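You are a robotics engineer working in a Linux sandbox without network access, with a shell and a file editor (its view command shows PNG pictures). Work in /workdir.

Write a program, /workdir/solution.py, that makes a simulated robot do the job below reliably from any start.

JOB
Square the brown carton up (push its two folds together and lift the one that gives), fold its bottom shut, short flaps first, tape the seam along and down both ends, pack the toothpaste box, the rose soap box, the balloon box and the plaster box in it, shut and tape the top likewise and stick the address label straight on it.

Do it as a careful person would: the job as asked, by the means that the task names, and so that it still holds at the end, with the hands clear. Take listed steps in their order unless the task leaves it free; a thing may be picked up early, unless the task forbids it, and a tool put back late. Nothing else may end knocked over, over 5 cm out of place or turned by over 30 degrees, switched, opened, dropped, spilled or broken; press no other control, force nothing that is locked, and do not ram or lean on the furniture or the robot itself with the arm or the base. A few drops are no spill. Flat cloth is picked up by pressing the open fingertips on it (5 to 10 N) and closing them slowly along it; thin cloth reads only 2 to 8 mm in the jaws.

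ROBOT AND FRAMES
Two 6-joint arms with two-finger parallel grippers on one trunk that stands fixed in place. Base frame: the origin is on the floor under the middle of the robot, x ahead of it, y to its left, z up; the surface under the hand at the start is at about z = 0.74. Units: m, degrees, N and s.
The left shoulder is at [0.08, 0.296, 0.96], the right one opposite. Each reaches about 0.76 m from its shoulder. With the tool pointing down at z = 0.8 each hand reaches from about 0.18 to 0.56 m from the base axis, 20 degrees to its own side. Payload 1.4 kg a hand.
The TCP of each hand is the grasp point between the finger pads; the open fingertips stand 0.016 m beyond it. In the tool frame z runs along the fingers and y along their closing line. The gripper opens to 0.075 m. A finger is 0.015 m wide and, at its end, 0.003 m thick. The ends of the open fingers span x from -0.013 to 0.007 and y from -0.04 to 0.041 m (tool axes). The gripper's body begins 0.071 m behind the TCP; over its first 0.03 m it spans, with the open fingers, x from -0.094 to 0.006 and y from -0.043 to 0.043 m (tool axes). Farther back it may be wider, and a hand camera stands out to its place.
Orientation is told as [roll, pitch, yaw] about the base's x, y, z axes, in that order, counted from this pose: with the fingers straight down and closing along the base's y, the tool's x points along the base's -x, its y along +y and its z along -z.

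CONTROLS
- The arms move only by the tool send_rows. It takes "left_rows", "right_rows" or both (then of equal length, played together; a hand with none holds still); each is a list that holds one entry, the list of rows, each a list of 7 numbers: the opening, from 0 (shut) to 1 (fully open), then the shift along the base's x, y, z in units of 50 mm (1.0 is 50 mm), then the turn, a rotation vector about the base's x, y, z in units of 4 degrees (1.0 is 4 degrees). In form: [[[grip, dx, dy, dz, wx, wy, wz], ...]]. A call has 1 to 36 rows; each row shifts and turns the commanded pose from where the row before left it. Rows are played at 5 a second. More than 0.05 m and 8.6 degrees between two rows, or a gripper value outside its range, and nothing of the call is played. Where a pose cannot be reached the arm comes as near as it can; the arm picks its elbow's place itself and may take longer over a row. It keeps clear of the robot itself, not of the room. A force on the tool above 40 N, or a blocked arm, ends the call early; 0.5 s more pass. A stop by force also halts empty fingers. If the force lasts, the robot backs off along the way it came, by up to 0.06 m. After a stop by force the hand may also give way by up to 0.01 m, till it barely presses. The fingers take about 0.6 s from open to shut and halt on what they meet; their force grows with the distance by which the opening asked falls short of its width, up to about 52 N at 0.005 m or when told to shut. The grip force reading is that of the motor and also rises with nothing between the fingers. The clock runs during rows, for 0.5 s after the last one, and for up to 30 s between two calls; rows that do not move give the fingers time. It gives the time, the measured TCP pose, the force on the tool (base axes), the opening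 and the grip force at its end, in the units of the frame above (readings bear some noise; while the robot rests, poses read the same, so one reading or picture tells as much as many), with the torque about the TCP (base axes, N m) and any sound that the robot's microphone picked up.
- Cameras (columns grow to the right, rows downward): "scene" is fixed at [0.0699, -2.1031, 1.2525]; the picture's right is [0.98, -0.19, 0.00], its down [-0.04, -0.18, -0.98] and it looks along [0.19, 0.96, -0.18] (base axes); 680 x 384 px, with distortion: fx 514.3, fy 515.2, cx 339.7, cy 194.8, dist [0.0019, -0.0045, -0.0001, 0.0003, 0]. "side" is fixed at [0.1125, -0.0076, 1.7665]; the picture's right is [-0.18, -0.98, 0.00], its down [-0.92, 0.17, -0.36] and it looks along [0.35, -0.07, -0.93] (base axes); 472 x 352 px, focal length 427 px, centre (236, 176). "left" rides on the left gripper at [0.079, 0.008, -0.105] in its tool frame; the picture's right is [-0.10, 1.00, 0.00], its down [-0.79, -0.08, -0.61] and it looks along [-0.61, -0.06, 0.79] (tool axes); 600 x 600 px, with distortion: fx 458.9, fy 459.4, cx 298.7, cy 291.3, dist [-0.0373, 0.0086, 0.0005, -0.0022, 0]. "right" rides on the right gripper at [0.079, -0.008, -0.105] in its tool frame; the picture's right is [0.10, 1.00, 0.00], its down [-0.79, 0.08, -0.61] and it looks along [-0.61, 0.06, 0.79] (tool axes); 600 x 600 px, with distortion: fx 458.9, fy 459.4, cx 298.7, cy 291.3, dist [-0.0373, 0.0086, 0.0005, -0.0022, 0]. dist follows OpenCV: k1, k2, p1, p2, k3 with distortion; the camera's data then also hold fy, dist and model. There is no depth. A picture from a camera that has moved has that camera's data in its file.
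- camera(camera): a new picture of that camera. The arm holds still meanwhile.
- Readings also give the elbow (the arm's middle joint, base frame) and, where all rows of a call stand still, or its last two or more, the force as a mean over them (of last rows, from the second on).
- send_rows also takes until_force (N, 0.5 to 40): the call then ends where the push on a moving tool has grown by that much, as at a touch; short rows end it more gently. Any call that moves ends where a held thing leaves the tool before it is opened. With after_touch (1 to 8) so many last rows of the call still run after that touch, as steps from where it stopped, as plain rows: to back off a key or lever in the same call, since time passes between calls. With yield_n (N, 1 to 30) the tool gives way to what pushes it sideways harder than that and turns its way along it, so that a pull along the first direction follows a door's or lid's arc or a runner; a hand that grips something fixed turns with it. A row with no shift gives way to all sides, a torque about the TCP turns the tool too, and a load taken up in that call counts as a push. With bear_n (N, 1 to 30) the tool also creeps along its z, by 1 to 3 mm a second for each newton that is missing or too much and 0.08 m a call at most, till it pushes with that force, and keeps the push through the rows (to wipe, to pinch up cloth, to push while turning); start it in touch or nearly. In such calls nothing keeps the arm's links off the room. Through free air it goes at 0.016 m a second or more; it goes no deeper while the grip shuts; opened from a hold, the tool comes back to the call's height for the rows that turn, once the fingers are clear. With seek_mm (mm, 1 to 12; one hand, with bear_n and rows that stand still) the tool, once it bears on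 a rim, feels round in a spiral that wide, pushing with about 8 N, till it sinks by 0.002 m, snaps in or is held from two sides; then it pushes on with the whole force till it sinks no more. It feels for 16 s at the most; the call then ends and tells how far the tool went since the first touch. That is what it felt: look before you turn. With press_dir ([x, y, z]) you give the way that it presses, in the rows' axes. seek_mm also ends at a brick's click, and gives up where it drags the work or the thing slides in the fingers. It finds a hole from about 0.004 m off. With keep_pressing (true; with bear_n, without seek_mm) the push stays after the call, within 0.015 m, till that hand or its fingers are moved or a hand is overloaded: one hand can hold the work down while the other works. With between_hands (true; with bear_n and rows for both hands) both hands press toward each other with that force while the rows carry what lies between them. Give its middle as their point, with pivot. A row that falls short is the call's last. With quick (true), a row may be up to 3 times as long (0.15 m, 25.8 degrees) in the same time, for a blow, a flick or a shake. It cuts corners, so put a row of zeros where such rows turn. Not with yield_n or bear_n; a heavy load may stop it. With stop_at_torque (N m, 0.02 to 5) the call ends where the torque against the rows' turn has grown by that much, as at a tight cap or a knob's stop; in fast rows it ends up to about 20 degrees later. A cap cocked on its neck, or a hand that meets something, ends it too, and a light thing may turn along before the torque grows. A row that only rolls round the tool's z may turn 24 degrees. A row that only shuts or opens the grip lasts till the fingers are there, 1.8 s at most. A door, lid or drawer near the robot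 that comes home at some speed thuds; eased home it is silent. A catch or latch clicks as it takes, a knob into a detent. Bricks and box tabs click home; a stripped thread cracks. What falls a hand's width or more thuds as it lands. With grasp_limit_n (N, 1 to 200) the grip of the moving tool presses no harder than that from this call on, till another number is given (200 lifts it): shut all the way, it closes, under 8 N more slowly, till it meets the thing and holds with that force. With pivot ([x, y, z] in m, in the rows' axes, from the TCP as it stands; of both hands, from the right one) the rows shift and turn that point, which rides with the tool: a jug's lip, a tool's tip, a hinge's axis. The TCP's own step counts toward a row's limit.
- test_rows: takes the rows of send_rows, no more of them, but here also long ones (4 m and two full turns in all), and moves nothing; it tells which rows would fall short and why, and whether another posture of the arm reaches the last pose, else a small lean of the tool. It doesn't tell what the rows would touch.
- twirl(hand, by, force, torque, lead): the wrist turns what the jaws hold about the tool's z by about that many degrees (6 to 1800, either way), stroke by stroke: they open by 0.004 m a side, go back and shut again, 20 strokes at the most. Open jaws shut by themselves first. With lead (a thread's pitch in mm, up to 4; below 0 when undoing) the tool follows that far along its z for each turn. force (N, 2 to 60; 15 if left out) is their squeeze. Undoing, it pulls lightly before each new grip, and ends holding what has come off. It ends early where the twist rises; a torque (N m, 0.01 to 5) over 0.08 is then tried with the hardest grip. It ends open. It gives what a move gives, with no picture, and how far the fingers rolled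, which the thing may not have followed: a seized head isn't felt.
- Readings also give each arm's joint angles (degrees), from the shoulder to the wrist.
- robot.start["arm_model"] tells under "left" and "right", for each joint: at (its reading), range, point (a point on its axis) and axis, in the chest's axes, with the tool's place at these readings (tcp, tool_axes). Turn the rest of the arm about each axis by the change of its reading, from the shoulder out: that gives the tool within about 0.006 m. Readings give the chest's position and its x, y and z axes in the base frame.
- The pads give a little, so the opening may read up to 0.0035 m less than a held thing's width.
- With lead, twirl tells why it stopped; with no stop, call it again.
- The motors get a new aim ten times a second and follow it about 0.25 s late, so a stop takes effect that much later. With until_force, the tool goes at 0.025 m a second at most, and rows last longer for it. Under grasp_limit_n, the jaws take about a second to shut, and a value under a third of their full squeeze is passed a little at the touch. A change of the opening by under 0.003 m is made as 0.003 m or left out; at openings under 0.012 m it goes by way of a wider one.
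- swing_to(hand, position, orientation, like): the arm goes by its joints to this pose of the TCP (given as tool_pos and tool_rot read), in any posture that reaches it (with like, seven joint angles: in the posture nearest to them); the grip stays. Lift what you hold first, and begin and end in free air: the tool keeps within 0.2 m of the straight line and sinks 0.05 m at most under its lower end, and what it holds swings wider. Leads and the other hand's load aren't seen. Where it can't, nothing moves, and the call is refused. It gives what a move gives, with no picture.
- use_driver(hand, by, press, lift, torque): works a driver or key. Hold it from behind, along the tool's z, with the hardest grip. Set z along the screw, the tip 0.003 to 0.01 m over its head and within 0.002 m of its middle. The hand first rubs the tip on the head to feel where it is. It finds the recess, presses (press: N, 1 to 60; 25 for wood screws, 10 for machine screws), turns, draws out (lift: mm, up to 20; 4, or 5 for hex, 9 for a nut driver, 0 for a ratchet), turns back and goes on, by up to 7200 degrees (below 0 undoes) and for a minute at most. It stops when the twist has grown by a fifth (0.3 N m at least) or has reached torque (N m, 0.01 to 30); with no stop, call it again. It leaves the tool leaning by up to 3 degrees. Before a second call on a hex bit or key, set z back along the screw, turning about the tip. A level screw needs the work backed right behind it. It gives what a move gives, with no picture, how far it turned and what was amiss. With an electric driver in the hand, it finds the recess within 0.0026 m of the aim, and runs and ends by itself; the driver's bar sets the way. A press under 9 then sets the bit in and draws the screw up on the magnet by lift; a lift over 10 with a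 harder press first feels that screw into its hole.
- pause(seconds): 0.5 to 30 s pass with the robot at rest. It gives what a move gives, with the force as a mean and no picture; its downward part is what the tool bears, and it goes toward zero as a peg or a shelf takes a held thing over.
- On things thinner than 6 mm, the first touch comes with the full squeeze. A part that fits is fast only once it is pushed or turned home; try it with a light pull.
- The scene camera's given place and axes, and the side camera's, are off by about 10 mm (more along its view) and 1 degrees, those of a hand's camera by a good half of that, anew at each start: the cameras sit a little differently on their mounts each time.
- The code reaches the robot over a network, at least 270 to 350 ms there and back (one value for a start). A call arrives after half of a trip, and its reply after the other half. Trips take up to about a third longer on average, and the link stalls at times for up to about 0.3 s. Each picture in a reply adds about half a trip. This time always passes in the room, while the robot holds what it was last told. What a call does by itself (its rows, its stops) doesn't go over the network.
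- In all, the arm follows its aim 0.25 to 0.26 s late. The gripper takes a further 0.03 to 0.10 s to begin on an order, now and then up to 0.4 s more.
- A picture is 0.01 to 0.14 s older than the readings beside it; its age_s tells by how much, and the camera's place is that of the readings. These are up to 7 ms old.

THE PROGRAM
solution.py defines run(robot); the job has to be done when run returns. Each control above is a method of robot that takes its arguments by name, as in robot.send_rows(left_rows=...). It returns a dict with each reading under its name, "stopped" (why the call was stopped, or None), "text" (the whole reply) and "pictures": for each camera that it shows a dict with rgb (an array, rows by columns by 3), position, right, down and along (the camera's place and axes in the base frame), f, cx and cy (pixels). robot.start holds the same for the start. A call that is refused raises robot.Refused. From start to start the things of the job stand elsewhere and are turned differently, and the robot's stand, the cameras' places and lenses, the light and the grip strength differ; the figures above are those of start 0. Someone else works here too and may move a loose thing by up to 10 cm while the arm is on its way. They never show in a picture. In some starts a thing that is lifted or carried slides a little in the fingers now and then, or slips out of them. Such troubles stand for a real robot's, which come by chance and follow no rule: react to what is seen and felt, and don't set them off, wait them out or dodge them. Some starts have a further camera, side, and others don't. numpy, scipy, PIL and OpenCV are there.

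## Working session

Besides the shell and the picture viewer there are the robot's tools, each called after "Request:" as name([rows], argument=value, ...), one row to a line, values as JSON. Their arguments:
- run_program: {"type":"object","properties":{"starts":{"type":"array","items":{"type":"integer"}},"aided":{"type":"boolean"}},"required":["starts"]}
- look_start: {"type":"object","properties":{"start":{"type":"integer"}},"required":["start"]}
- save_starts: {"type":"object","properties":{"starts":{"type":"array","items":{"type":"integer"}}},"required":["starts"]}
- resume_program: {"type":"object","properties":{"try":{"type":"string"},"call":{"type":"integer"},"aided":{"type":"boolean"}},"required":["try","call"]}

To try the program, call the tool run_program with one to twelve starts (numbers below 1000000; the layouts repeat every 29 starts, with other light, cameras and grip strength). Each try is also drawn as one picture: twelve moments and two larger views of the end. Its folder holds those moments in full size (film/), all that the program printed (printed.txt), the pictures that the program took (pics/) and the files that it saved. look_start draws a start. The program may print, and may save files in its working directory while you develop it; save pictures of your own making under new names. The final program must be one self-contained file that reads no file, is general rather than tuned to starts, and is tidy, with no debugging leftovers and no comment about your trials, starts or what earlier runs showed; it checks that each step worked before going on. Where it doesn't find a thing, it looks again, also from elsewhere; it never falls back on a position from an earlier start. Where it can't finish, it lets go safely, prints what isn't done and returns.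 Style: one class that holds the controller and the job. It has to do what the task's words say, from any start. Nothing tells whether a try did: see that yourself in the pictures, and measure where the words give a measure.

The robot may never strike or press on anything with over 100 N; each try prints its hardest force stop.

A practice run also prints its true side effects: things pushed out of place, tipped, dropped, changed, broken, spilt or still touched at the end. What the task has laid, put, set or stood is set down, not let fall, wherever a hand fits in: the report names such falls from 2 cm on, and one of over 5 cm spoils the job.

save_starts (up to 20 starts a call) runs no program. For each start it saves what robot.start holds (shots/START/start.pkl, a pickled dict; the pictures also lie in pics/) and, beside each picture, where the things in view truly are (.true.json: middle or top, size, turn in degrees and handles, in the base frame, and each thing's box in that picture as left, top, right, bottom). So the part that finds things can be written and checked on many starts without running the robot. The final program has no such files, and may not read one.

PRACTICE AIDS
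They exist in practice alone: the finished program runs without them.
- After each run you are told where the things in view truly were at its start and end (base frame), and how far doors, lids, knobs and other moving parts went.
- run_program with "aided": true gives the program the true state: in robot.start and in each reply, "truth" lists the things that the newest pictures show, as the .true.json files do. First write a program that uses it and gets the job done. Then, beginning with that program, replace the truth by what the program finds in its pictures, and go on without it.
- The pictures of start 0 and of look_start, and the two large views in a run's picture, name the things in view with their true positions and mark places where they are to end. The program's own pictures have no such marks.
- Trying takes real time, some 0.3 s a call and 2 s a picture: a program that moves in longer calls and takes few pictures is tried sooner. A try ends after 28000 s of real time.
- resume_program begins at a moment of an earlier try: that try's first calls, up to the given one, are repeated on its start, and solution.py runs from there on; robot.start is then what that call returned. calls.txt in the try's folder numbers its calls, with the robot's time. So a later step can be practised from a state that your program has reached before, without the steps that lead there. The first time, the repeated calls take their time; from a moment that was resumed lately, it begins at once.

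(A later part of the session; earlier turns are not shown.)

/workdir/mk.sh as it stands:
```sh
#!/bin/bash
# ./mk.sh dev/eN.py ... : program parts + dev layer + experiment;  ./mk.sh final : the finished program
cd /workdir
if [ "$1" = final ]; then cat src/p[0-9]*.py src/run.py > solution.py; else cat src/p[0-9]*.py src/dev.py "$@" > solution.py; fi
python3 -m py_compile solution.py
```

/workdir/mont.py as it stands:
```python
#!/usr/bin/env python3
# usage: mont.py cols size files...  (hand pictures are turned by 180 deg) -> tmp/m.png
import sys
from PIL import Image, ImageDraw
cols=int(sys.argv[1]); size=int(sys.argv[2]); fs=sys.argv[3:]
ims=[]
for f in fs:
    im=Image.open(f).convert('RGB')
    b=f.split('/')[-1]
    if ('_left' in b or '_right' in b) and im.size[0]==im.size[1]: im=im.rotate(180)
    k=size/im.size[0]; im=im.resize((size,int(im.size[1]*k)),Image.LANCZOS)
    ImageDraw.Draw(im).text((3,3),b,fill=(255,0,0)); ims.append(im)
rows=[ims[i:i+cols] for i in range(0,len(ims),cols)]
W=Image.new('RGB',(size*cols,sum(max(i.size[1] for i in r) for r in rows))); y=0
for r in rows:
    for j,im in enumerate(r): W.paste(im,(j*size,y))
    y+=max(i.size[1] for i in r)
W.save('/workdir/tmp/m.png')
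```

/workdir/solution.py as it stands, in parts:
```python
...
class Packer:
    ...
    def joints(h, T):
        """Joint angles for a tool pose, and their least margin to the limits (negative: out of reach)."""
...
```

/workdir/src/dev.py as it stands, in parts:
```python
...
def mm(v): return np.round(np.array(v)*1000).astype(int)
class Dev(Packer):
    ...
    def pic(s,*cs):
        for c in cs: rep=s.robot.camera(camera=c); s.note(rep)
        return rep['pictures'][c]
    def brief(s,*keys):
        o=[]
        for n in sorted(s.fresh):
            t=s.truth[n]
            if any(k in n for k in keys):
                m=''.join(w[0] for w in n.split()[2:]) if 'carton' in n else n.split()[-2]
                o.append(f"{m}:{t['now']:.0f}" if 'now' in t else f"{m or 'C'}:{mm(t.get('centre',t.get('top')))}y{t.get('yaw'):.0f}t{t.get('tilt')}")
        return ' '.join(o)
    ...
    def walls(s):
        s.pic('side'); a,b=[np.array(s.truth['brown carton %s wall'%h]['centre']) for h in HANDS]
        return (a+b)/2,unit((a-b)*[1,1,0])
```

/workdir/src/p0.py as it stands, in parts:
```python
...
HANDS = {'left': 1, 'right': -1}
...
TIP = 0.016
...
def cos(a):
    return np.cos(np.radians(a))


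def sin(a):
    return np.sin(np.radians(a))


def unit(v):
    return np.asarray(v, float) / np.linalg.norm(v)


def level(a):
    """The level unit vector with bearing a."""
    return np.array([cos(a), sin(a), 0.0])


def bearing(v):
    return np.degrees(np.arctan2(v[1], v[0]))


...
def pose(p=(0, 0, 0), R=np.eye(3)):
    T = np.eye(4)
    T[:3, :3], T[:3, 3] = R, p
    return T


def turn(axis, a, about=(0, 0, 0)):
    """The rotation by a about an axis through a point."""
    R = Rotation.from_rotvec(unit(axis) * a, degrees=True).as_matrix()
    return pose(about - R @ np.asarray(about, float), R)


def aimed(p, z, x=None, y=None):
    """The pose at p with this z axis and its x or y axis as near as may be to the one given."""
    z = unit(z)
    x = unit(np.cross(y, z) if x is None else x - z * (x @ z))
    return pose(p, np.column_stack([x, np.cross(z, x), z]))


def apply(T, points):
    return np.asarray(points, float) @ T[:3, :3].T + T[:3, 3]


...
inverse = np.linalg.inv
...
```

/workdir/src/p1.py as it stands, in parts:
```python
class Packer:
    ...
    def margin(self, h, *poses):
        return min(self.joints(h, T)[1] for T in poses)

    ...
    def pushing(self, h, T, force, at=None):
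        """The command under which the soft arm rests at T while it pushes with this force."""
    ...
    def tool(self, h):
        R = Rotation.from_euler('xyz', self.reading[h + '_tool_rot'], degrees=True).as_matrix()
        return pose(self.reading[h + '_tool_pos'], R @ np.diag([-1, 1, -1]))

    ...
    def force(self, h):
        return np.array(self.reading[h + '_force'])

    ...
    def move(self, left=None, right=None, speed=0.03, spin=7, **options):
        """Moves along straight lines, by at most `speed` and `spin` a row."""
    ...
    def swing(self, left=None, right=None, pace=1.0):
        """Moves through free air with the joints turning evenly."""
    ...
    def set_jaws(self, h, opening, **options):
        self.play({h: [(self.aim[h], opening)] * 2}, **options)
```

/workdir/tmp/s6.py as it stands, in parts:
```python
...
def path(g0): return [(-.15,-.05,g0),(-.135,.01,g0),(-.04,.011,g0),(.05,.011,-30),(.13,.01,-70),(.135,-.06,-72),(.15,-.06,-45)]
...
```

View /workdir/tmp/m.png

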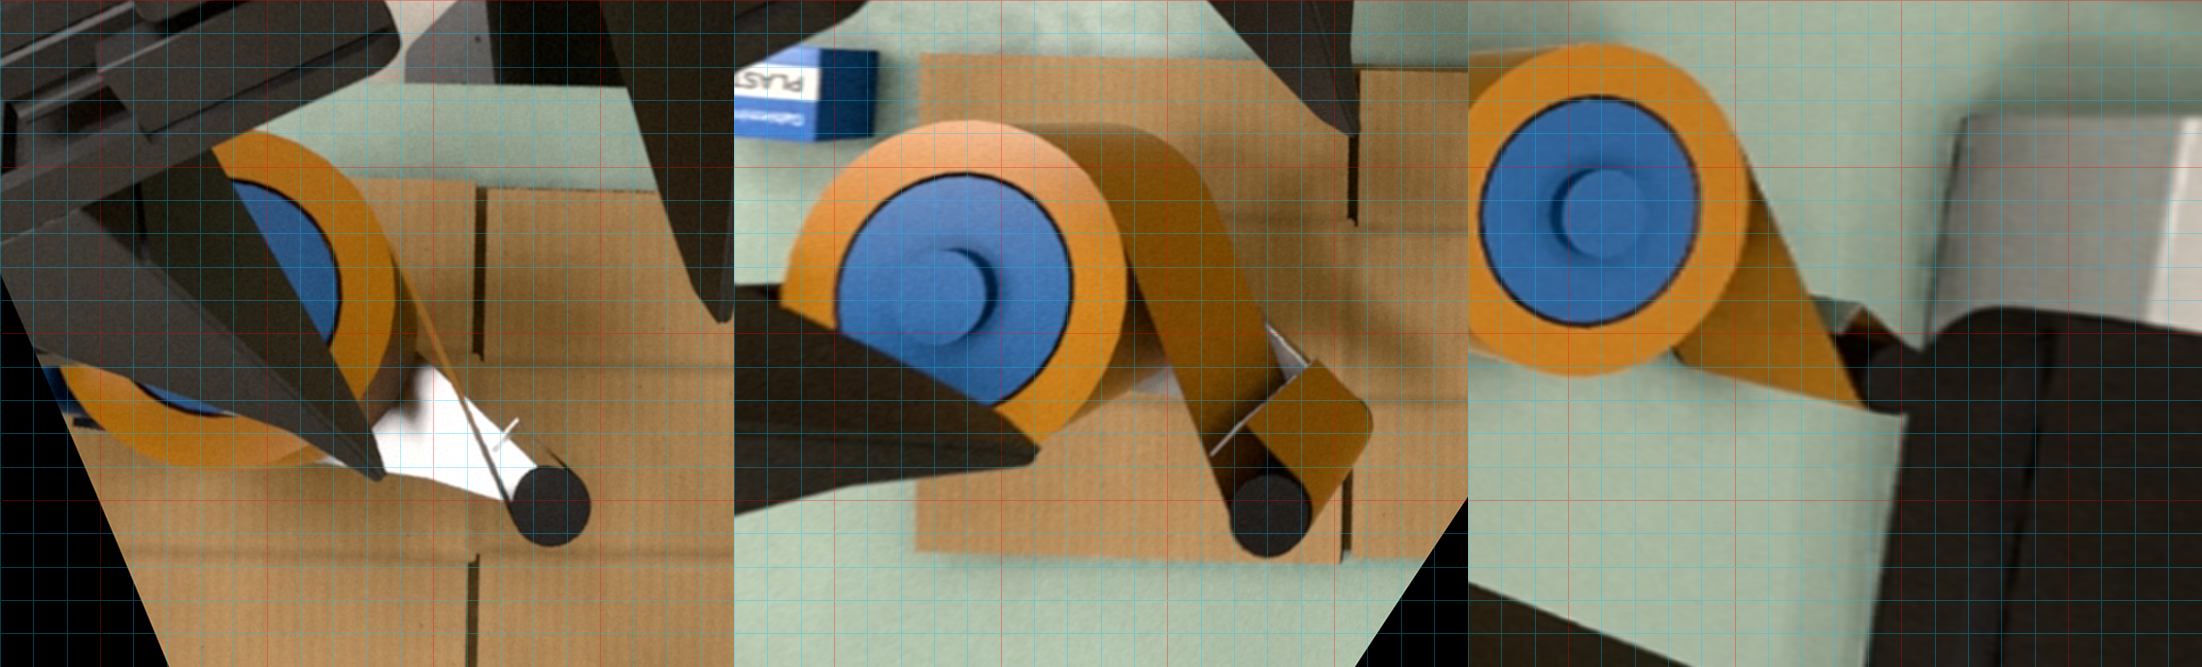

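```bash
cd /workdir
cat > dev/g.py <<'E'
def look(c,h,target,d,dist,offs=(12,22,32)):
    d=unit(d); base=aimed(target-dist*d,d,x=unit(np.cross(d,[.1,.9,.3])))
    return max((base@turn(Z,r)@turn(Y,o)@pose(-np.array([.079,.008*HANDS[h],-.105])) for r in range(0,360,15) for o in offs),key=lambda T:c.margin(h,T))
def grasp(tilt,flip,xg=-.05):
    z=-Z*cos(tilt)+X*sin(tilt); return aimed([xg,-.0175,-.024],z,x=X if flip else -X)@pose(-TIP*Z)
ROLLER=np.array([.1415,-.0505,0])
def gun(C,T,e,dz,g):
    t=level(T); return aimed(C+e*t+dz*Z,np.cross(Z,t),x=-Z*cos(g)+t*sin(g))@pose(-ROLLER)
E
cat > dev/e17.py <<'E'
def run(robot):
    c=Dev(robot); c.opening['right']=0; H=grasp(0,1)
    for C,T in ((np.array([.45,-.26,.754+.012]),100),):
        def G(e,dz,g,F=0): 
            P=gun(C,T,e,dz,g); return c.pushing('right',P@H,-F*Z,apply(P,ROLLER))
        def rep(tag):
            P=c.tool('right')@inverse(H); r=apply(P,ROLLER)-C; print(tag,'e,z',mm([r@level(T),r[2]]),'g',round(np.degrees(np.arctan2(P[:3,0]@level(T),-P[2,0]))),np.round(c.force('right')))
        c.swing(left=look(c,'left',C+.05*level(T),(.6,-.7,-.5),.45),right=G(0,.08,-45),pace=.7); rep('air'); c.pic('left','side'); print(c.brief('gun'))
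        c.move(right=G(0,-.02,-45),until_force=3,speed=.004); rep('touch')
        z=apply(c.tool('right')@inverse(H),ROLLER)[2]-C[2]
        c.move(right=G(0,z,-45,12)); robot.pause(seconds=2); rep('press'); c.pic('left','side'); print(c.brief('gun'))
        for e in (.03,.06,.1): c.move(right=G(e,z,-45,12),speed=.006); rep(e)
        c.pic('left','side')
        c.move(right=G(.13,z+.05,-45),speed=.006); rep('up'); c.pic('left','side'); print(c.fresh)
E
./mk.sh dev/g.py dev/e17.py
```

```text
(no output)
```

Request:
resume_program(try="013_start3", call=21, aided=true)

```text
start 3: the program ran to its end; ended at 67 s after 17 calls; force stops 0; side effects: sa gun is still touched; picture: runs/034_start3/film.png
truly, at the start (base frame, m): toothpaste box middle [0.31, 0.191, 0.756], turned 104.0 degrees; brown carton inside top [0.405, -0.005, 0.828], turned -90.0 degrees; rose soap box middle [0.419, 0.245, 0.755], turned 168.0 degrees; balloon box middle [0.351, 0.367, 0.758], turned 138.0 degrees; plaster box middle [0.335, -0.37, 0.753], turned -93.0 degrees; address label middle [0.535, 0.24, 0.815], turned -90.0 degrees; blue tape gun middle [0.484, -0.441, 0.769], turned 10.0 degrees; brown carton right bottom flap middle [0.36, -0.21, 0.745], turned to -0.0 degrees (shut 90.0, open 0.0); brown carton back bottom flap middle [0.356, -0.175, 0.752], turned to 0.0 degrees (shut 90.0, open 0.0); brown carton right wall middle [0.45, -0.21, 0.745], turned to 2.0 degrees (shut 90.0, open 0.0); brown carton back wall middle [0.45, -0.175, 0.752], turned to 178.0 degrees (shut 90.0, open 0.0); brown carton right top flap middle [0.54, -0.21, 0.745], turned to -0.0 degrees (shut 90.0, open 0.0); brown carton back top flap middle [0.544, -0.175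, 0.752], turned to 0.0 degrees (shut 90.0, open 0.0)
truly, at the end (base frame, m): brown carton middle [0.45, -0.005, 0.746], turned -90.0 degrees; toothpaste box middle [0.31, 0.191, 0.756], turned 104.0 degrees; brown carton inside top [0.405, -0.008, 0.833], turned -90.0 degrees; rose soap box middle [0.419, 0.245, 0.755], turned 168.0 degrees; balloon box middle [0.351, 0.367, 0.758], turned 138.0 degrees; plaster box middle [0.335, -0.37, 0.753], turned -93.0 degrees; address label middle [0.535, 0.24, 0.815], turned -90.0 degrees; blue tape gun middle [0.415, -0.165, 0.897], turned -84.0 degrees; brown carton back wall middle [0.45, -0.175, 0.75], turned to 178.0 degrees (shut 90.0, open 0.0); brown carton back bottom flap middle [0.356, -0.175, 0.75], turned to 0.0 degrees (shut 90.0, open 0.0); brown carton right wall middle [0.45, -0.211, 0.742], turned to 2.0 degrees (shut 90.0, open 0.0); brown carton left bottom flap middle [0.36, 0.03, 0.754], turned to 0.0 degrees (shut 90.0, open 0.0); brown carton front bottom flap middle [0.356, -0.005, 0.746], turned to -0.0 degrees (shut 90.0, open 0.0); brown carton right bottom flap middle [0.36, -0.21, 0.742], turned to 0.0 degrees (shut 90.0, open 0.0); brown carton back top flap middle [0.544, -0.175, 0.75], turned to 0.0 degrees (shut 90.0, open 0.0); brown carton left wall middle [0.45, 0.03, 0.754], turned to 2.0 degrees (shut 90.0, open 0.0)
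truly, parts that move: brown carton right bottom flap turns from 90 (shut) to 0 (open) degrees: -0 at the start, -0 to -0 on the way, 0 at the end; brown carton back bottom flap turns from 90 (shut) to 0 (open) degrees: 0 at the start, 0 to 0 on the way, 0 at the end; brown carton right wall turns from 90 (shut) to 0 (open) degrees: 2 at the start, 2 to 2 on the way, 2 at the end; brown carton back wall turns from 90 (shut) to 0 (open) degrees: 178 at the start, 178 to 178 on the way, 178 at the end; brown carton right top flap turns from 90 (shut) to 0 (open) degrees: -0 at the start, -0 to -0 on the way, 0 at the end; brown carton back top flap turns from 90 (shut) to 0 (open) degrees: 0 at the start, 0 to 0 on the way, 0 at the end; brown carton left bottom flap turns from 90 (shut) to 0 (open) degrees: 0 at the start, 0 to 0 on the way, 0 at the end; brown carton front bottom flap turns from 90 (shut) to 0 (open) degrees: 0 at the start, 0 to 0 on the way, -0 at the end
air e,z [ 5 69] g -45 [-0.  0. -3.]
tape:[ 420 -190  980]y-86t87
touch e,z [ -2 -11] g -45 [ 0.  1. -1.]
press e,z [  1 -15] g -45 [-1.  0. 12.]
tape:[ 422 -195  901]y-84t88
0.03 e,z [ 18 -14] g -47 [-0. -2. 12.]
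   >> 63s right hand out of reach, approached as far as the arm can: row 2 (row 2: the arm would meet the other arm; short by 0.003 m and 0.0 degrees)
0.06 e,z [ 26 -13] g -48 [ 1. -2. 10.]
   >> 64s right hand out of reach, approached as far as the arm can: row 1 (row 1: the arm would meet the other arm; short by 0.007 m and 1.0 degrees)
0.1 e,z [ 26 -13] g -48 [-0. -3. 10.]
   >> 66s right hand out of reach, approached as far as the arm can: row 1 (row 1: the arm would meet the other arm; short by 0.006 m and 0.0 degrees)
up e,z [ 26 -13] g -48 [-1. -3.  9.]
['brown carton', 'toothpaste box', 'brown carton inside', 'rose soap box', 'balloon box', 'plaster box', 'address label', 'blue tape gun', 'brown carton back wall', 'brown carton back bottom flap', 'brown carton right wall', 'brown carton left bottom flap', 'brown carton front bottom flap', 'brown carton right bottom flap', 'brown carton back top flap', 'brown carton left wall']
```

```bash
cd /workdir && ls runs/034_start3/pics/*_left.png | xargs ./mont.py 4 500
```

```text
(no output)
```

View /workdir/tmp/m.png

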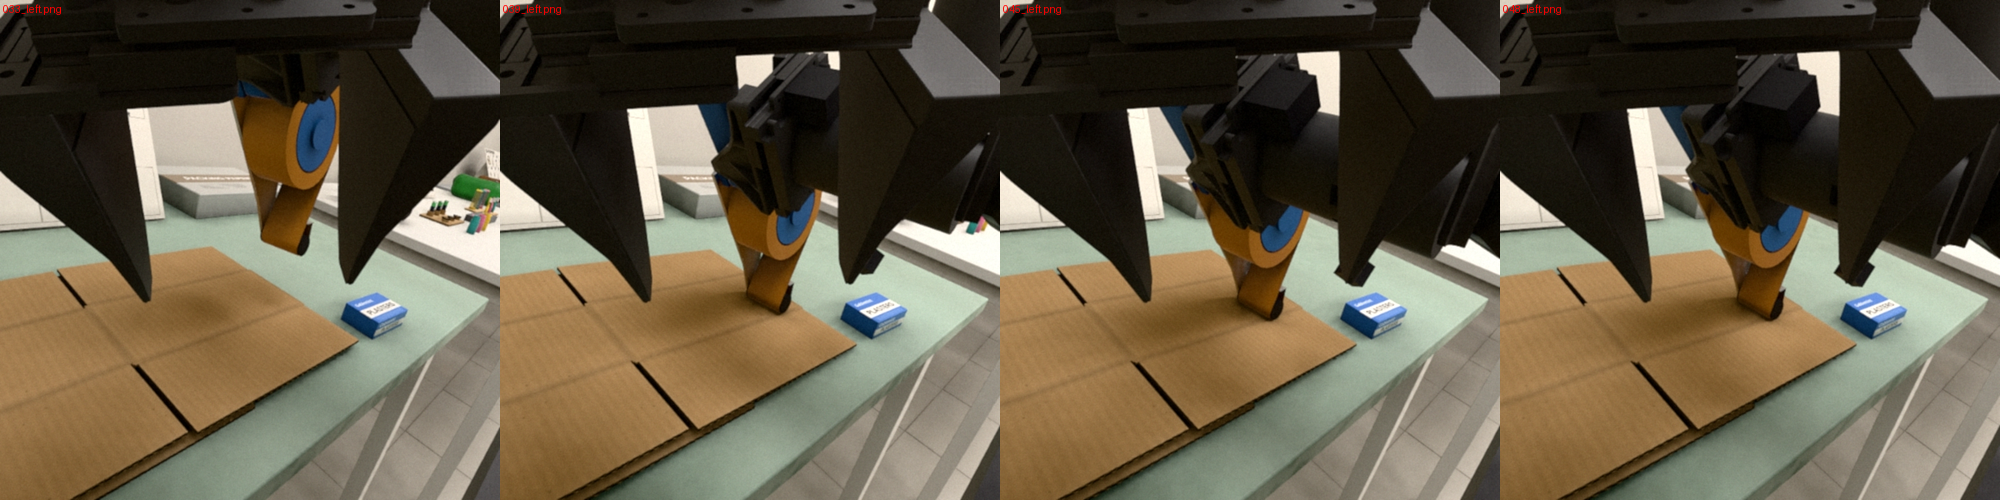

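```bash
cd /workdir
grep -n "" runs/031_start3/calls.txt | sed -n 46,62p | tr '\n' ';'
cat > dev/st4.py <<'E'
def both(f): return {h:f(h) for h in HANDS}
def longflap(c,h,C,u,al,r=.07,gap=0,e=0,lift=0,F=None):
    s=HANDS[h]; f=np.cross(u,Z); out=f*s; d=Z*cos(al)-out*sin(al); n=out*cos(al)+Z*sin(al)
    at=C+.0865*out+.051*Z+r*d+.004*n+s*e*u+lift*Z; tip=at-gap/2*out
    if h=='left':
        w=level(bearing(u)+10); T=aimed(tip,-Z*cos(52)-w*sin(52),x=w)@pose(-TIP*Z)
    else: T=aimed(tip,-Z*cos(42)+u*sin(42)+f*np.tan(np.radians(18)),x=-u)@pose(-TIP*Z)
    F=np.interp(al,[-5,10,90],[0,.3,.42])/r if F is None else F
    return c.pushing(h,T,-F*n,at) if F else T, gap/.075
def longs(c,C,u):
    L=lambda a,**k: longflap(c,'left',C,u,a,**k); R=lambda a,**k: longflap(c,'right',C,u,a,**k)
    def rep(t): c.pic('side'); print(t,c.at('left'),c.at('right'),c.brief('bottom flap','inside'))
    c.swing(left=L(-22,lift=.07),right=R(-22,lift=.07)); c.move(left=L(-22),right=R(-22))
    for a in ((0,10),(20,30),(40,45)):
        c.move(left=[L(x) for x in a],right=[R(x) for x in a],speed=.008); rep(a)
    c.move(left=L(45),right=[R(60,r=.065,e=.01),R(75,r=.06,e=.03),R(90,r=.055,e=.06,F=9)],speed=.008); rep('near')
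    c.move(left=[L(55,e=.02),L(65,r=.065,e=.04),L(70,r=.062,gap=.02,e=.05),L(75,r=.06,gap=.04,e=.06),L(80,r=.058,gap=.056,e=.07),L(90,r=.058,gap=.056,e=.08,F=16)],speed=.008); rep('far')
    c.move(right=R(90,lift=.08,e=.12,F=0)); rep('held')
E
cat > dev/e18.py <<'E'
def run(robot):
    c=Dev(robot); C,u=c.walls(); print(c.brief('bottom flap')); longs(c,C,u)
E
./mk.sh dev/st4.py dev/e18.py
```

```text
46:46 82.4 s camera;47:47 82.9 s camera;48:48 86.9 s send_rows;49:49 92.1 s send_rows;50:50 92.5 s camera;51:51 95.3 s send_rows;52:52 95.6 s camera;53:53 99.0 s send_rows;54:54 99.3 s camera;55:55 102.1 s send_rows;56:56 102.4 s camera;57:57 104.2 s send_rows;58:58 104.5 s camera;59:59 106.5 s send_rows;60:60 107.9 s send_rows;61:61 109.4 s send_rows;62:62 109.7 s camera;
```

Request:
resume_program(try="031_start3", call=58, aided=true)

```text
start 3: the program ran to its end; ended at 128 s after 15 calls; force stops 0; side effects: sa carton back bottom is still touched; picture: runs/035_start3/film.png
truly, at the start (base frame, m): toothpaste box middle [0.31, 0.191, 0.756], turned 104.0 degrees; brown carton inside top [0.405, -0.005, 0.828], turned -90.0 degrees; rose soap box middle [0.419, 0.245, 0.755], turned 168.0 degrees; balloon box middle [0.351, 0.367, 0.758], turned 138.0 degrees; plaster box middle [0.335, -0.37, 0.753], turned -93.0 degrees; address label middle [0.535, 0.24, 0.815], turned -90.0 degrees; blue tape gun middle [0.484, -0.441, 0.769], turned 10.0 degrees; brown carton right bottom flap middle [0.36, -0.21, 0.745], turned to -0.0 degrees (shut 90.0, open 0.0); brown carton back bottom flap middle [0.356, -0.175, 0.752], turned to 0.0 degrees (shut 90.0, open 0.0); brown carton right wall middle [0.45, -0.21, 0.745], turned to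 2.0 degrees (shut 90.0, open 0.0); brown carton back wall middle [0.45, -0.175, 0.752], turned to 178.0 degrees (shut 90.0, open 0.0); brown carton right top flap middle [0.54, -0.21, 0.745], turned to -0.0 degrees (shut 90.0, open 0.0); brown carton back top flap middle [0.544, -0.175, 0.752], turned to 0.0 degrees (shut 90.0, open 0.0)
truly, at the end (base frame, m): brown carton middle [0.344, -0.077, 0.876], turned -69.0 degrees; toothpaste box middle [0.31, 0.191, 0.756], turned 104.0 degrees; brown carton inside top [0.425, -0.046, 0.921], turned -69.0 degrees; rose soap box middle [0.419, 0.245, 0.755], turned 168.0 degrees; plaster box middle [0.335, -0.37, 0.753], turned -93.0 degrees; address label middle [0.535, 0.24, 0.815], turned -90.0 degrees; brown carton left bottom flap middle [0.397, 0.031, 0.923], turned to 90.0 degrees (shut 90.0, open 0.0); brown carton left wall middle [0.38, 0.071, 0.876], turned to 91.8 degrees (shut 90.0, open 0.0); brown carton back bottom flap middle [0.464, -0.025, 0.927], turned to 90.3 degrees (shut 90.0, open 0.0); brown carton front bottom flap middle [0.35, -0.074, 0.97], turned to 9.2 degrees (shut 90.0, open 0.0); brown carton back wall middle [0.504, -0.009, 0.876], turned to 88.2 degrees (shut 90.0, open 0.0); brown carton right bottom flap middle [0.451, -0.117, 0.923], turned to 90.0 degrees (shut 90.0, open 0.0); brown carton left top flap middle [0.38, 0.071, 0.787], turned to -0.0 degrees (shut 90.0, open 0.0); brown carton right wall middle [0.468, -0.157, 0.876], turned to 91.8 degrees (shut 90.0, open 0.0); brown carton front top flap middle [0.344, -0.076, 0.783], turned to 0.6 degrees (shut 90.0, open 0.0); brown carton right top flap middle [0.467, -0.157, 0.787], turned to 0.0 degrees (shut 90.0, open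 0.0)
truly, parts that move: brown carton right bottom flap turns from 90 (shut) to 0 (open) degrees: -0 at the start, -0 to 148.9 on the way, 90 at the end; brown carton back bottom flap turns from 90 (shut) to 0 (open) degrees: 0 at the start, 0 to 90.3 on the way, 90.3 at the end; brown carton right wall turns from 90 (shut) to 0 (open) degrees: 2 at the start, 2 to 91.9 on the way, 91.8 at the end; brown carton back wall turns from 90 (shut) to 0 (open) degrees: 178 at the start, 88.1 to 178 on the way, 88.2 at the end; brown carton right top flap turns from 90 (shut) to 0 (open) degrees: -0 at the start, -0 to -0 on the way, 0 at the end; brown carton back top flap turns from 90 (shut) to 0 (open) degrees: 0 at the start, 0 to 5 on the way, 2.3 at the end; brown carton left wall turns from 90 (shut) to 0 (open) degrees: 87.7 at the start, 87.7 to 91.9 on the way, 91.8 at the end; brown carton left bottom flap turns from 90 (shut) to 0 (open) degrees: 0.1 at the start, 0.1 to 160.3 on the way, 90 at the end
bbf:0 fbf:0 lbf:88 rbf:80
(0, 10) l tip[485 -42 997] F[4 1 1] w0 r tip[334 -42 996] F[-3  1  2] w0 bbf:12 fbf:12 i:[400 -40 921]y-91tNone lbf:88 rbf:81
(20, 30) l tip[484 -42 996] F[12  1  4] w0 r tip[345 -39 988] F[-12  -2   8] w0 bbf:14 fbf:19 i:[403 -40 921]y-91tNone lbf:88 rbf:81
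(40, 45) l tip[487 -42 996] F[14  2  9] w0 r tip[349 -35 978] F[-14  -2  13] w0 bbf:15 fbf:22 i:[407 -40 921]y-91tNone lbf:88 rbf:82
near l tip[460 -40 982] F[6 1 3] w0 r tip[349 -94 921] F[-5  4  9] w0 bbf:47 fbf:10 i:[427 -55 921]y-77tNone lbf:89 rbf:86
far l tip[416  45 929] F[ 0  0 16] w56 r tip[ 352 -115  909] F[-1  0  0] w0 bbf:90 fbf:9 i:[421 -46 921]y-70tNone lbf:90 rbf:90
held l tip[416  44 929] F[-1 -1 15] w56 r tip[ 391 -162 1010] F[-1  0 -2] w0 bbf:90 fbf:9 i:[425 -46 921]y-69tNone lbf:90 rbf:90
```

```bash
cd /workdir
cat > tmp/s7.py <<'E'
import sys; sys.path.insert(0,'.')
from solution import *
P=Packer.__new__(Packer)
def bridge(h,C,yaw,dy,mu):
    w=-HANDS[h]*level(yaw+dy)
    return turn(w,mu,C)@aimed(C+.055*w,w*sin(37)-Z*cos(37),x=w)@pose(-TIP*Z)
for h in HANDS:
  for xc,yc in ((.38,-.12),(.46,-.12),(.40,-.04),(.46,-.04),(.40,.05),(.46,.05)):
    o=[]
    for yaw in (75,90,105,120):
        b=max((round(min(P.margin(h,bridge(h,np.array([xc,yc,z]),yaw,dy,mu)) for z in (.83,.92,1.0))),dy,mu) for dy in (-15,0,15) for mu in (-15,0,15))
        o.append(b)
    print(h,xc,yc,o)
print(np.round(P.joints('right',bridge('right',np.array([.42,-.08,.92]),100,0,0))[0]))
E
python3 tmp/s7.py
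```

```text
left 0.38 -0.12 [(12, -15, 15), (-5, -15, 15), (-20, -15, 15), (-35, -15, 15)]
left 0.46 -0.12 [(1, 0, 15), (1, -15, 15), (-15, -15, 15), (-29, -15, 15)]
left 0.4 -0.04 [(23, -15, 15), (4, -15, 15), (-12, -15, 15), (-27, -15, 15)]
left 0.46 -0.04 [(15, -15, 15), (9, -15, 15), (-8, -15, 15), (-23, -15, 15)]
left 0.4 0.05 [(25, -15, 15), (17, -15, 0), (-2, -15, 15), (-18, -15, 15)]
left 0.46 0.05 [(20, 0, 15), (20, -15, 15), (2, -15, 15), (-14, -15, 15)]
right 0.38 -0.12 [(10, 15, 15), (28, 15, -15), (28, 0, -15), (28, -15, -15)]
right 0.46 -0.12 [(12, 15, 0), (27, 15, -15), (27, 0, -15), (27, -15, -15)]
right 0.4 -0.04 [(-3, 15, 15), (15, 15, 0), (26, 15, -15), (26, 0, -15)]
right 0.46 -0.04 [(1, 15, 15), (19, 15, -15), (19, 0, -15), (19, -15, -15)]
right 0.4 0.05 [(-13, 15, -15), (3, 15, -15), (21, 15, -15), (21, 0, -15)]
right 0.46 0.05 [(-9, 15, -15), (8, 15, -15), (13, 15, -15), (13, 0, -15)]
[ 19.  29.  92.  51.  54. 102.]
```

```bash
cd /workdir && cat > dev/st4.py <<'E'
def both(f): return {h:f(h) for h in HANDS}
def close(c,C,u):
    f=np.cross(u,Z)
    def rep(t,*cs): c.pic('side',*cs); print(t,c.at('left'),c.at('right'),c.brief('bottom flap','top flap'*(C[2]<.85) or 'bottom flap','inside'))
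    def flap(out,half,high,al,r):
        d=Z*cos(al)-out*sin(al); n=out*cos(al)+Z*sin(al)
        return C+half*out+high*Z+r*d,d,n
    def SL(al,r=.06,off=0,lift=0):
        p,d,n=flap(u,.1215,.047,al,r); lam=np.interp(al,[0,60,90,135],[45,42,35,30]); p=p+.005*n+off*f+lift*Z
        T=aimed(p,-Z*cos(lam)-u*sin(lam)+.3*f,x=u)@pose(-TIP*Z)
        return c.pushing('left',T,-n*np.interp(al,[-5,10],[0,3.5])),0
    def plough(p,lam,mu):
        return turn(u,-mu,p)@aimed(p,u*sin(lam)-Z*cos(lam),x=u)@pose(-TIP*Z)
    def SR(al,r=.06,lift=0):
        p,d,n=flap(-u,.1215,.047,al,r)
        return c.pushing('right',plough(p+.005*n+lift*Z,30,15),-n*np.interp(al,[-5,10],[0,3.5])),0
    c.swing(left=SL(-25,.07,lift=.06),right=SR(-25,.07,lift=.06))
    A=(-20,0,20,40,60,75)
    c.move(left=[SL(a) for a in A]+[SL(90,.05,.02),SL(115,.042,.045)],right=[SR(a) for a in A]+[SR(88),SR(92,.07)],speed=.012,spin=5); rep('shorts')
    B=lambda e,z,lam: plough(C+e*u+(.049+z)*Z,lam,15)
    c.move(right=[B(0,-.004,30),B(.054,-.006,33),B(.054,-.014,37)],speed=.012); rep('bridge')
    def pinch(al,r=.045,e=.085,lam=58,back=0,F=0):
        p,d,n=flap(f,.0865,.051,al,r); p=p+e*u
        T=aimed(p,-d*cos(lam)-u*sin(lam),x=u)@pose(-(TIP+back)*Z)
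        return c.pushing('left',T,-F*Z-.25*F*f)
    c.move(left=[SL(60,.05,.03,lift=.03),(pose(.07*u+.02*Z)@SL(60,.05,.03,lift=.03)[0],0),(pinch(0,back=.07),.65),pinch(0)],speed=.02); rep('fork')
    c.set_jaws('left',0,grasp_limit_n=20)
    c.move(left=[pinch(0,F=6),pinch(15,F=9),pinch(32,F=9)],speed=.008,spin=4); rep('lean')
    def R(al,r=.07,e=0,lift=0,F=None):
        p,d,n=flap(-f,.0865,.051,al,r); p=p+.004*n+e*u+lift*Z
        T=aimed(p,-Z*cos(38)+u*sin(38)+.3*f,x=u)@pose(-TIP*Z)
        return c.pushing('right',T,-n*(np.interp(al,[-5,10,90],[0,.3,.42])/r if F is None else F))
    c.move(right=[B(.02,.04,33),B(-.02,.115,33),R(-22,lift=.05),R(-22)],speed=.02); rep('out')
    c.move(right=[R(0),R(20),R(40),R(60,.065,-.01),R(75,.06,-.02),R(90,.055,-.03,F=10)],speed=.008); rep('near')
    def L(al,roll,gap,r=.058,e=.085,F=None,lam=55):
        p,d,n=flap(f,.0865,.051,al,r); p=p+.003*n+e*u
        up=Z*cos(roll)-f*sin(roll); side=f*cos(roll)+Z*sin(roll)
        T=aimed(p-gap/2*side,-up*cos(lam)-u*sin(lam),x=u)@pose(-TIP*Z)
        return c.pushing('left',T,-n*(.38/r if F is None else F)),gap/.075
    c.move(left=[L(35,32,.012,.05),L(38,28,.03,.055),L(42,15,.05),L(50,0,.056),L(65,0,.056),L(80,0,.056),L(90,0,.056,F=16)],speed=.008,spin=4); rep('far')
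    c.move(right=R(90,.055,-.1,lift=.08,F=0)); rep('held')
E
cat > dev/e18.py <<'E'
def run(robot):
    c=Dev(robot); C,u=c.walls(); close(c,C,u)
E
./mk.sh dev/st4.py dev/e18.py
```

```text
(no output)
```

Request:
resume_program(try="028_start3", call=46, aided=true)

```text
start 3: the program crashed; ended at 95 s after 4 calls; force stops 0; side effects: sa carton left bottom is still touched; sa carton right bottom is still touched; picture: runs/036_start3/film.png
truly, at the start (base frame, m): toothpaste box middle [0.31, 0.191, 0.756], turned 104.0 degrees; brown carton inside top [0.405, -0.005, 0.828], turned -90.0 degrees; rose soap box middle [0.419, 0.245, 0.755], turned 168.0 degrees; balloon box middle [0.351, 0.367, 0.758], turned 138.0 degrees; plaster box middle [0.335, -0.37, 0.753], turned -93.0 degrees; address label middle [0.535, 0.24, 0.815], turned -90.0 degrees; blue tape gun middle [0.484, -0.441, 0.769], turned 10.0 degrees; brown carton right bottom flap middle [0.36, -0.21, 0.745], turned to -0.0 degrees (shut 90.0, open 0.0); brown carton back bottom flap middle [0.356, -0.175, 0.752], turned to 0.0 degrees (shut 90.0, open 0.0); brown carton right wall middle [0.45, -0.21, 0.745], turned to 2.0 degrees (shut 90.0, open 0.0); brown carton back wall middle [0.45, -0.175, 0.752], turned to 178.0 degrees (shut 90.0, open 0.0); brown carton right top flap middle [0.54, -0.21, 0.745], turned to -0.0 degrees (shut 90.0, open 0.0); brown carton back top flap middle [0.544, -0.175, 0.752], turned to 0.0 degrees (shut 90.0, open 0.0)
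truly, at the end (base frame, m): brown carton middle [0.328, -0.022, 0.876], turned -96.0 degrees; toothpaste box middle [0.31, 0.191, 0.756], turned 104.0 degrees; brown carton inside top [0.414, -0.031, 0.921], turned -96.0 degrees; rose soap box middle [0.419, 0.245, 0.755], turned 168.0 degrees; balloon box middle [0.351, 0.367, 0.758], turned 138.0 degrees; plaster box middle [0.335, -0.37, 0.753], turned -93.0 degrees; address label middle [0.535, 0.24, 0.815], turned -90.0 degrees; brown carton right bottom flap middle [0.407, -0.112, 0.926], turned to 85.7 degrees (shut 90.0, open 0.0); brown carton left bottom flap middle [0.422, 0.048, 0.908], turned to 111.0 degrees (shut 90.0, open 0.0); brown carton left wall middle [0.427, 0.088, 0.876], turned to 88.4 degrees (shut 90.0, open 0.0); brown carton right wall middle [0.401, -0.155, 0.876], turned to 88.4 degrees (shut 90.0, open 0.0); brown carton front bottom flap middle [0.328, -0.022, 0.97], turned to 0.3 degrees (shut 90.0, open 0.0); brown carton back bottom flap middle [0.5, -0.045, 0.97], turned to 0.1 degrees (shut 90.0, open 0.0); brown carton back wall middle [0.5, -0.045, 0.876], turned to 91.6 degrees (shut 90.0, open 0.0); brown carton left top flap middle [0.427, 0.088, 0.787], turned to -0.0 degrees (shut 90.0, open 0.0); brown carton right top flap middle [0.401, -0.155, 0.787], turned to 0.0 degrees (shut 90.0, open 0.0)
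truly, parts that move: brown carton right bottom flap turns from 90 (shut) to 0 (open) degrees: -0 at the start, -0 to 85.7 on the way, 85.7 at the end; brown carton back bottom flap turns from 90 (shut) to 0 (open) degrees: 0 at the start, 0 to 0.1 on the way, 0.1 at the end; brown carton right wall turns from 90 (shut) to 0 (open) degrees: 2 at the start, 2 to 88.4 on the way, 88.4 at the end; brown carton back wall turns from 90 (shut) to 0 (open) degrees: 178 at the start, 91.6 to 178 on the way, 91.6 at the end; brown carton right top flap turns from 90 (shut) to 0 (open) degrees: -0 at the start, -0 to -0 on the way, 0 at the end; brown carton back top flap turns from 90 (shut) to 0 (open) degrees: 0 at the start, 0 to 0 on the way, 0 at the end; brown carton left wall turns from 90 (shut) to 0 (open) degrees: 87.7 at the start, 87.7 to 88.4 on the way, 88.4 at the end; brown carton left bottom flap turns from 90 (shut) to 0 (open) degrees: 0.1 at the start, 0.1 to 111 on the way, 111 at the end
Traceback (most recent call last):
  File "solution.py", line 313, in run
    c=Dev(robot); C,u=c.walls(); close(c,C,u)
                                 ~~~~~^^^^^^^
  File "solution.py", line 289, in close
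    c.move(left=[SL(a) for a in A]+[SL(90,.05,.02),SL(115,.042,.045)],right=[SR(a) for a in A]+[SR(88),SR(92,.07)],speed=.012,spin=5); rep('shorts')
                                                                                                                                       ~~~^^^^^^^^^^
  File "solution.py", line 274, in rep
    def rep(t,*cs): c.pic('side',*cs); print(t,c.at('left'),c.at('right'),c.brief('bottom flap','top flap'*(C[2]<.85) or 'bottom flap','inside'))
                                                                                                ~~~~~~~~~~^^~~~~~~~~~
TypeError: can't multiply sequence by non-int of type 'numpy.bool'
```

```bash
cd /workdir && sed -i "s/'top flap'\*(C\[2\]<.85) or 'bottom flap',//" dev/st4.py && ./mk.sh dev/st4.py dev/e18.py
```

```text
(no output)
```

Request:
resume_program(try="028_start3", call=46, aided=true)

```text
start 3: the program ran to its end; ended at 129 s after 19 calls; force stops 0; side effects: sa carton left bottom is still touched; sa carton front bottom is still touched; picture: runs/037_start3/film.png
truly, at the start (base frame, m): toothpaste box middle [0.31, 0.191, 0.756], turned 104.0 degrees; brown carton inside top [0.405, -0.005, 0.828], turned -90.0 degrees; rose soap box middle [0.419, 0.245, 0.755], turned 168.0 degrees; balloon box middle [0.351, 0.367, 0.758], turned 138.0 degrees; plaster box middle [0.335, -0.37, 0.753], turned -93.0 degrees; address label middle [0.535, 0.24, 0.815], turned -90.0 degrees; blue tape gun middle [0.484, -0.441, 0.769], turned 10.0 degrees; brown carton right bottom flap middle [0.36, -0.21, 0.745], turned to -0.0 degrees (shut 90.0, open 0.0); brown carton back bottom flap middle [0.356, -0.175, 0.752], turned to 0.0 degrees (shut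 90.0, open 0.0); brown carton right wall middle [0.45, -0.21, 0.745], turned to 2.0 degrees (shut 90.0, open 0.0); brown carton back wall middle [0.45, -0.175, 0.752], turned to 178.0 degrees (shut 90.0, open 0.0); brown carton right top flap middle [0.54, -0.21, 0.745], turned to -0.0 degrees (shut 90.0, open 0.0); brown carton back top flap middle [0.544, -0.175, 0.752], turned to 0.0 degrees (shut 90.0, open 0.0)
truly, at the end (base frame, m): brown carton middle [0.345, 0.112, 0.881], turned -108.0 degrees; toothpaste box middle [0.294, 0.25, 0.756], turned 122.0 degrees; brown carton inside top [0.428, 0.086, 0.926], turned -108.0 degrees; rose soap box middle [0.419, 0.245, 0.755], turned 168.0 degrees; balloon box middle [0.351, 0.367, 0.758], turned 138.0 degrees; plaster box middle [0.335, -0.37, 0.753], turned -93.0 degrees; address label middle [0.535, 0.24, 0.815], turned -90.0 degrees; brown carton right bottom flap middle [0.401, 0.003, 0.957], turned to 53.9 degrees (shut 90.0, open 0.0); brown carton front bottom flap middle [0.345, 0.116, 0.975], turned to -0.8 degrees (shut 90.0, open 0.0); brown carton left bottom flap middle [0.451, 0.161, 0.934], turned to 77.1 degrees (shut 90.0, open 0.0); brown carton right wall middle [0.388, -0.033, 0.886], turned to 88.5 degrees (shut 90.0, open 0.0); brown carton back wall middle [0.508, 0.053, 0.881], turned to 91.5 degrees (shut 90.0, open 0.0); brown carton back bottom flap middle [0.51, 0.056, 0.975], turned to -1.3 degrees (shut 90.0, open 0.0); brown carton left wall middle [0.465, 0.198, 0.876], turned to 88.5 degrees (shut 90.0, open 0.0); brown carton front top flap middle [0.344, 0.108, 0.787], turned to 0.8 degrees (shut 90.0, open 0.0); brown carton right top flap middle [0.387, -0.036, 0.796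], turned to 0.0 degrees (shut 90.0, open 0.0)
truly, parts that move: brown carton right bottom flap turns from 90 (shut) to 0 (open) degrees: -0 at the start, -0 to 93.1 on the way, 53.9 at the end; brown carton back bottom flap turns from 90 (shut) to 0 (open) degrees: 0 at the start, -3.2 to 0.1 on the way, -1.3 at the end; brown carton right wall turns from 90 (shut) to 0 (open) degrees: 2 at the start, 2 to 92.1 on the way, 88.5 at the end; brown carton back wall turns from 90 (shut) to 0 (open) degrees: 178 at the start, 87.9 to 178 on the way, 91.5 at the end; brown carton right top flap turns from 90 (shut) to 0 (open) degrees: -0 at the start, -0 to -0 on the way, 0 at the end; brown carton back top flap turns from 90 (shut) to 0 (open) degrees: 0 at the start, 0 to 0.8 on the way, 0.5 at the end; brown carton left wall turns from 90 (shut) to 0 (open) degrees: 87.7 at the start, 87.7 to 92.1 on the way, 88.5 at the end; brown carton left bottom flap turns from 90 (shut) to 0 (open) degrees: 0.1 at the start, 0.1 to 111 on the way, 77.1 at the end
shorts l tip[456  38 912] F[-1 -1  3] w0 r tip[407 -96 925] F[-1 -2  4] w0 bbf:0 fbf:0 i:[414 -31 921]y-96tNone lbf:111 rbf:86
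  !! 94s reach right -5 [405   4 932] [ 30  16 113  21  70 123]
bridge l tip[450  47 905] F[0 0 1] w0 r tip[412  14 918] F[ 1 -1  3] w0 bbf:0 fbf:0 i:[417  74 921]y-97tNone lbf:59 rbf:93
fork l tip[493  42 970] F[1 1 1] w49 r tip[413  15 918] F[0 0 2] w0 bbf:-3 fbf:0 i:[435  64 921]y-110tNone lbf:59 rbf:92
lean l tip[451  50 936] F[ 2 -1  2] w0 r tip[413  15 918] F[-1  0  3] w0 bbf:-1 fbf:0 i:[434  66 921]y-110tNone lbf:63 rbf:92
out l tip[451  51 936] F[ 1 -1  1] w0 r tip[288 -36 991] F[2 0 0] w0 bbf:-1 fbf:0 i:[434  66 921]y-110tNone lbf:63 rbf:54
near l tip[451  51 936] F[0 0 1] w0 r tip[363 -84 906] F[-1  0  0] w0 bbf:-1 fbf:0 i:[434  66 921]y-110tNone lbf:62 rbf:54
far l tip[405  64 907] F[-1 -3 11] w56 r tip[363 -84 906] F[-2  0  0] w0 bbf:-1 fbf:-1 i:[428  86 925]y-108tNone lbf:77 rbf:54
held l tip[405  64 907] F[ 0 -3 11] w56 r tip[ 371 -139 1012] F[ 0  0 -1] w0 bbf:-1 fbf:-1 i:[428  86 926]y-108tNone lbf:77 rbf:54
```

```bash
cd /workdir
python3 - <<'E'
s=open('dev/st4.py').read()
a=s.index("    def SL("); b=s.index("    def pinch(")
s=s[:a]+'''    def S(h,al,lam=None,lift=0,F=4):
        out=u*HANDS[h]; p,d,n=flap(out,.1215,.047,al,np.interp(al,[-25,0,90],[.065,.06,.052])); lam=lam or np.interp(al,[0,60,90,135],[45,42,36,28]); p=p+.005*n+.03*f+lift*Z
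        T=aimed(p,-Z*cos(lam)-out*sin(lam)+.3*f,x=out)@pose(-TIP*Z)
        return c.pushing(h,T,-n*np.interp(al,[-5,10],[0,F]))
    w=level(np.clip(102,bearing(u)-12,bearing(u)+12))
    def B(e,z,lam=37):
        p=C+e*w+(.049+z)*Z; return turn(w,-15,p)@aimed(p,w*sin(lam)-Z*cos(lam),x=w)@pose(-TIP*Z)
    c.swing(**both(lambda h: (S(h,-25,lift=.06),0)))
    c.move(**both(lambda h: [S(h,a) for a in (-20,0,20,40,60,80,100,115,130)]),speed=.012,spin=5); rep('shorts')
    c.move(left=[S('left',115,F=2),S('left',102,50,F=2)],right=[S('right',115,F=2),S('right',102,F=1),S('right',75,F=0),S('right',45,F=0),pose(-.03*u+.07*Z)@S('right',45,F=0)],speed=.012)
    c.swing(right=B(-.04,.13)); rep('turned')
    c.move(right=[B(.03,.09),B(.046,.06)]); c.move(right=[B(.046,.03),B(.052,-.012)],speed=.01); rep('bridge')
    SL=lambda al,lift: S('left',al,50,lift,0)
'''+s[b:]
s=s.replace("c.move(left=[SL(60,.05,.03,lift=.03),(pose(.07*u+.02*Z)@SL(60,.05,.03,lift=.03)[0],0),","c.move(left=[SL(85,.02),pose(.08*u+.04*Z)@SL(85,.02),")
s=s.replace("B(.02,.04,33),B(-.02,.115,33)","B(.045,.04),B(0,.115)")
open('dev/st4.py','w').write(s)
E
./mk.sh dev/st4.py dev/e18.py
```

```text
(no output)
```

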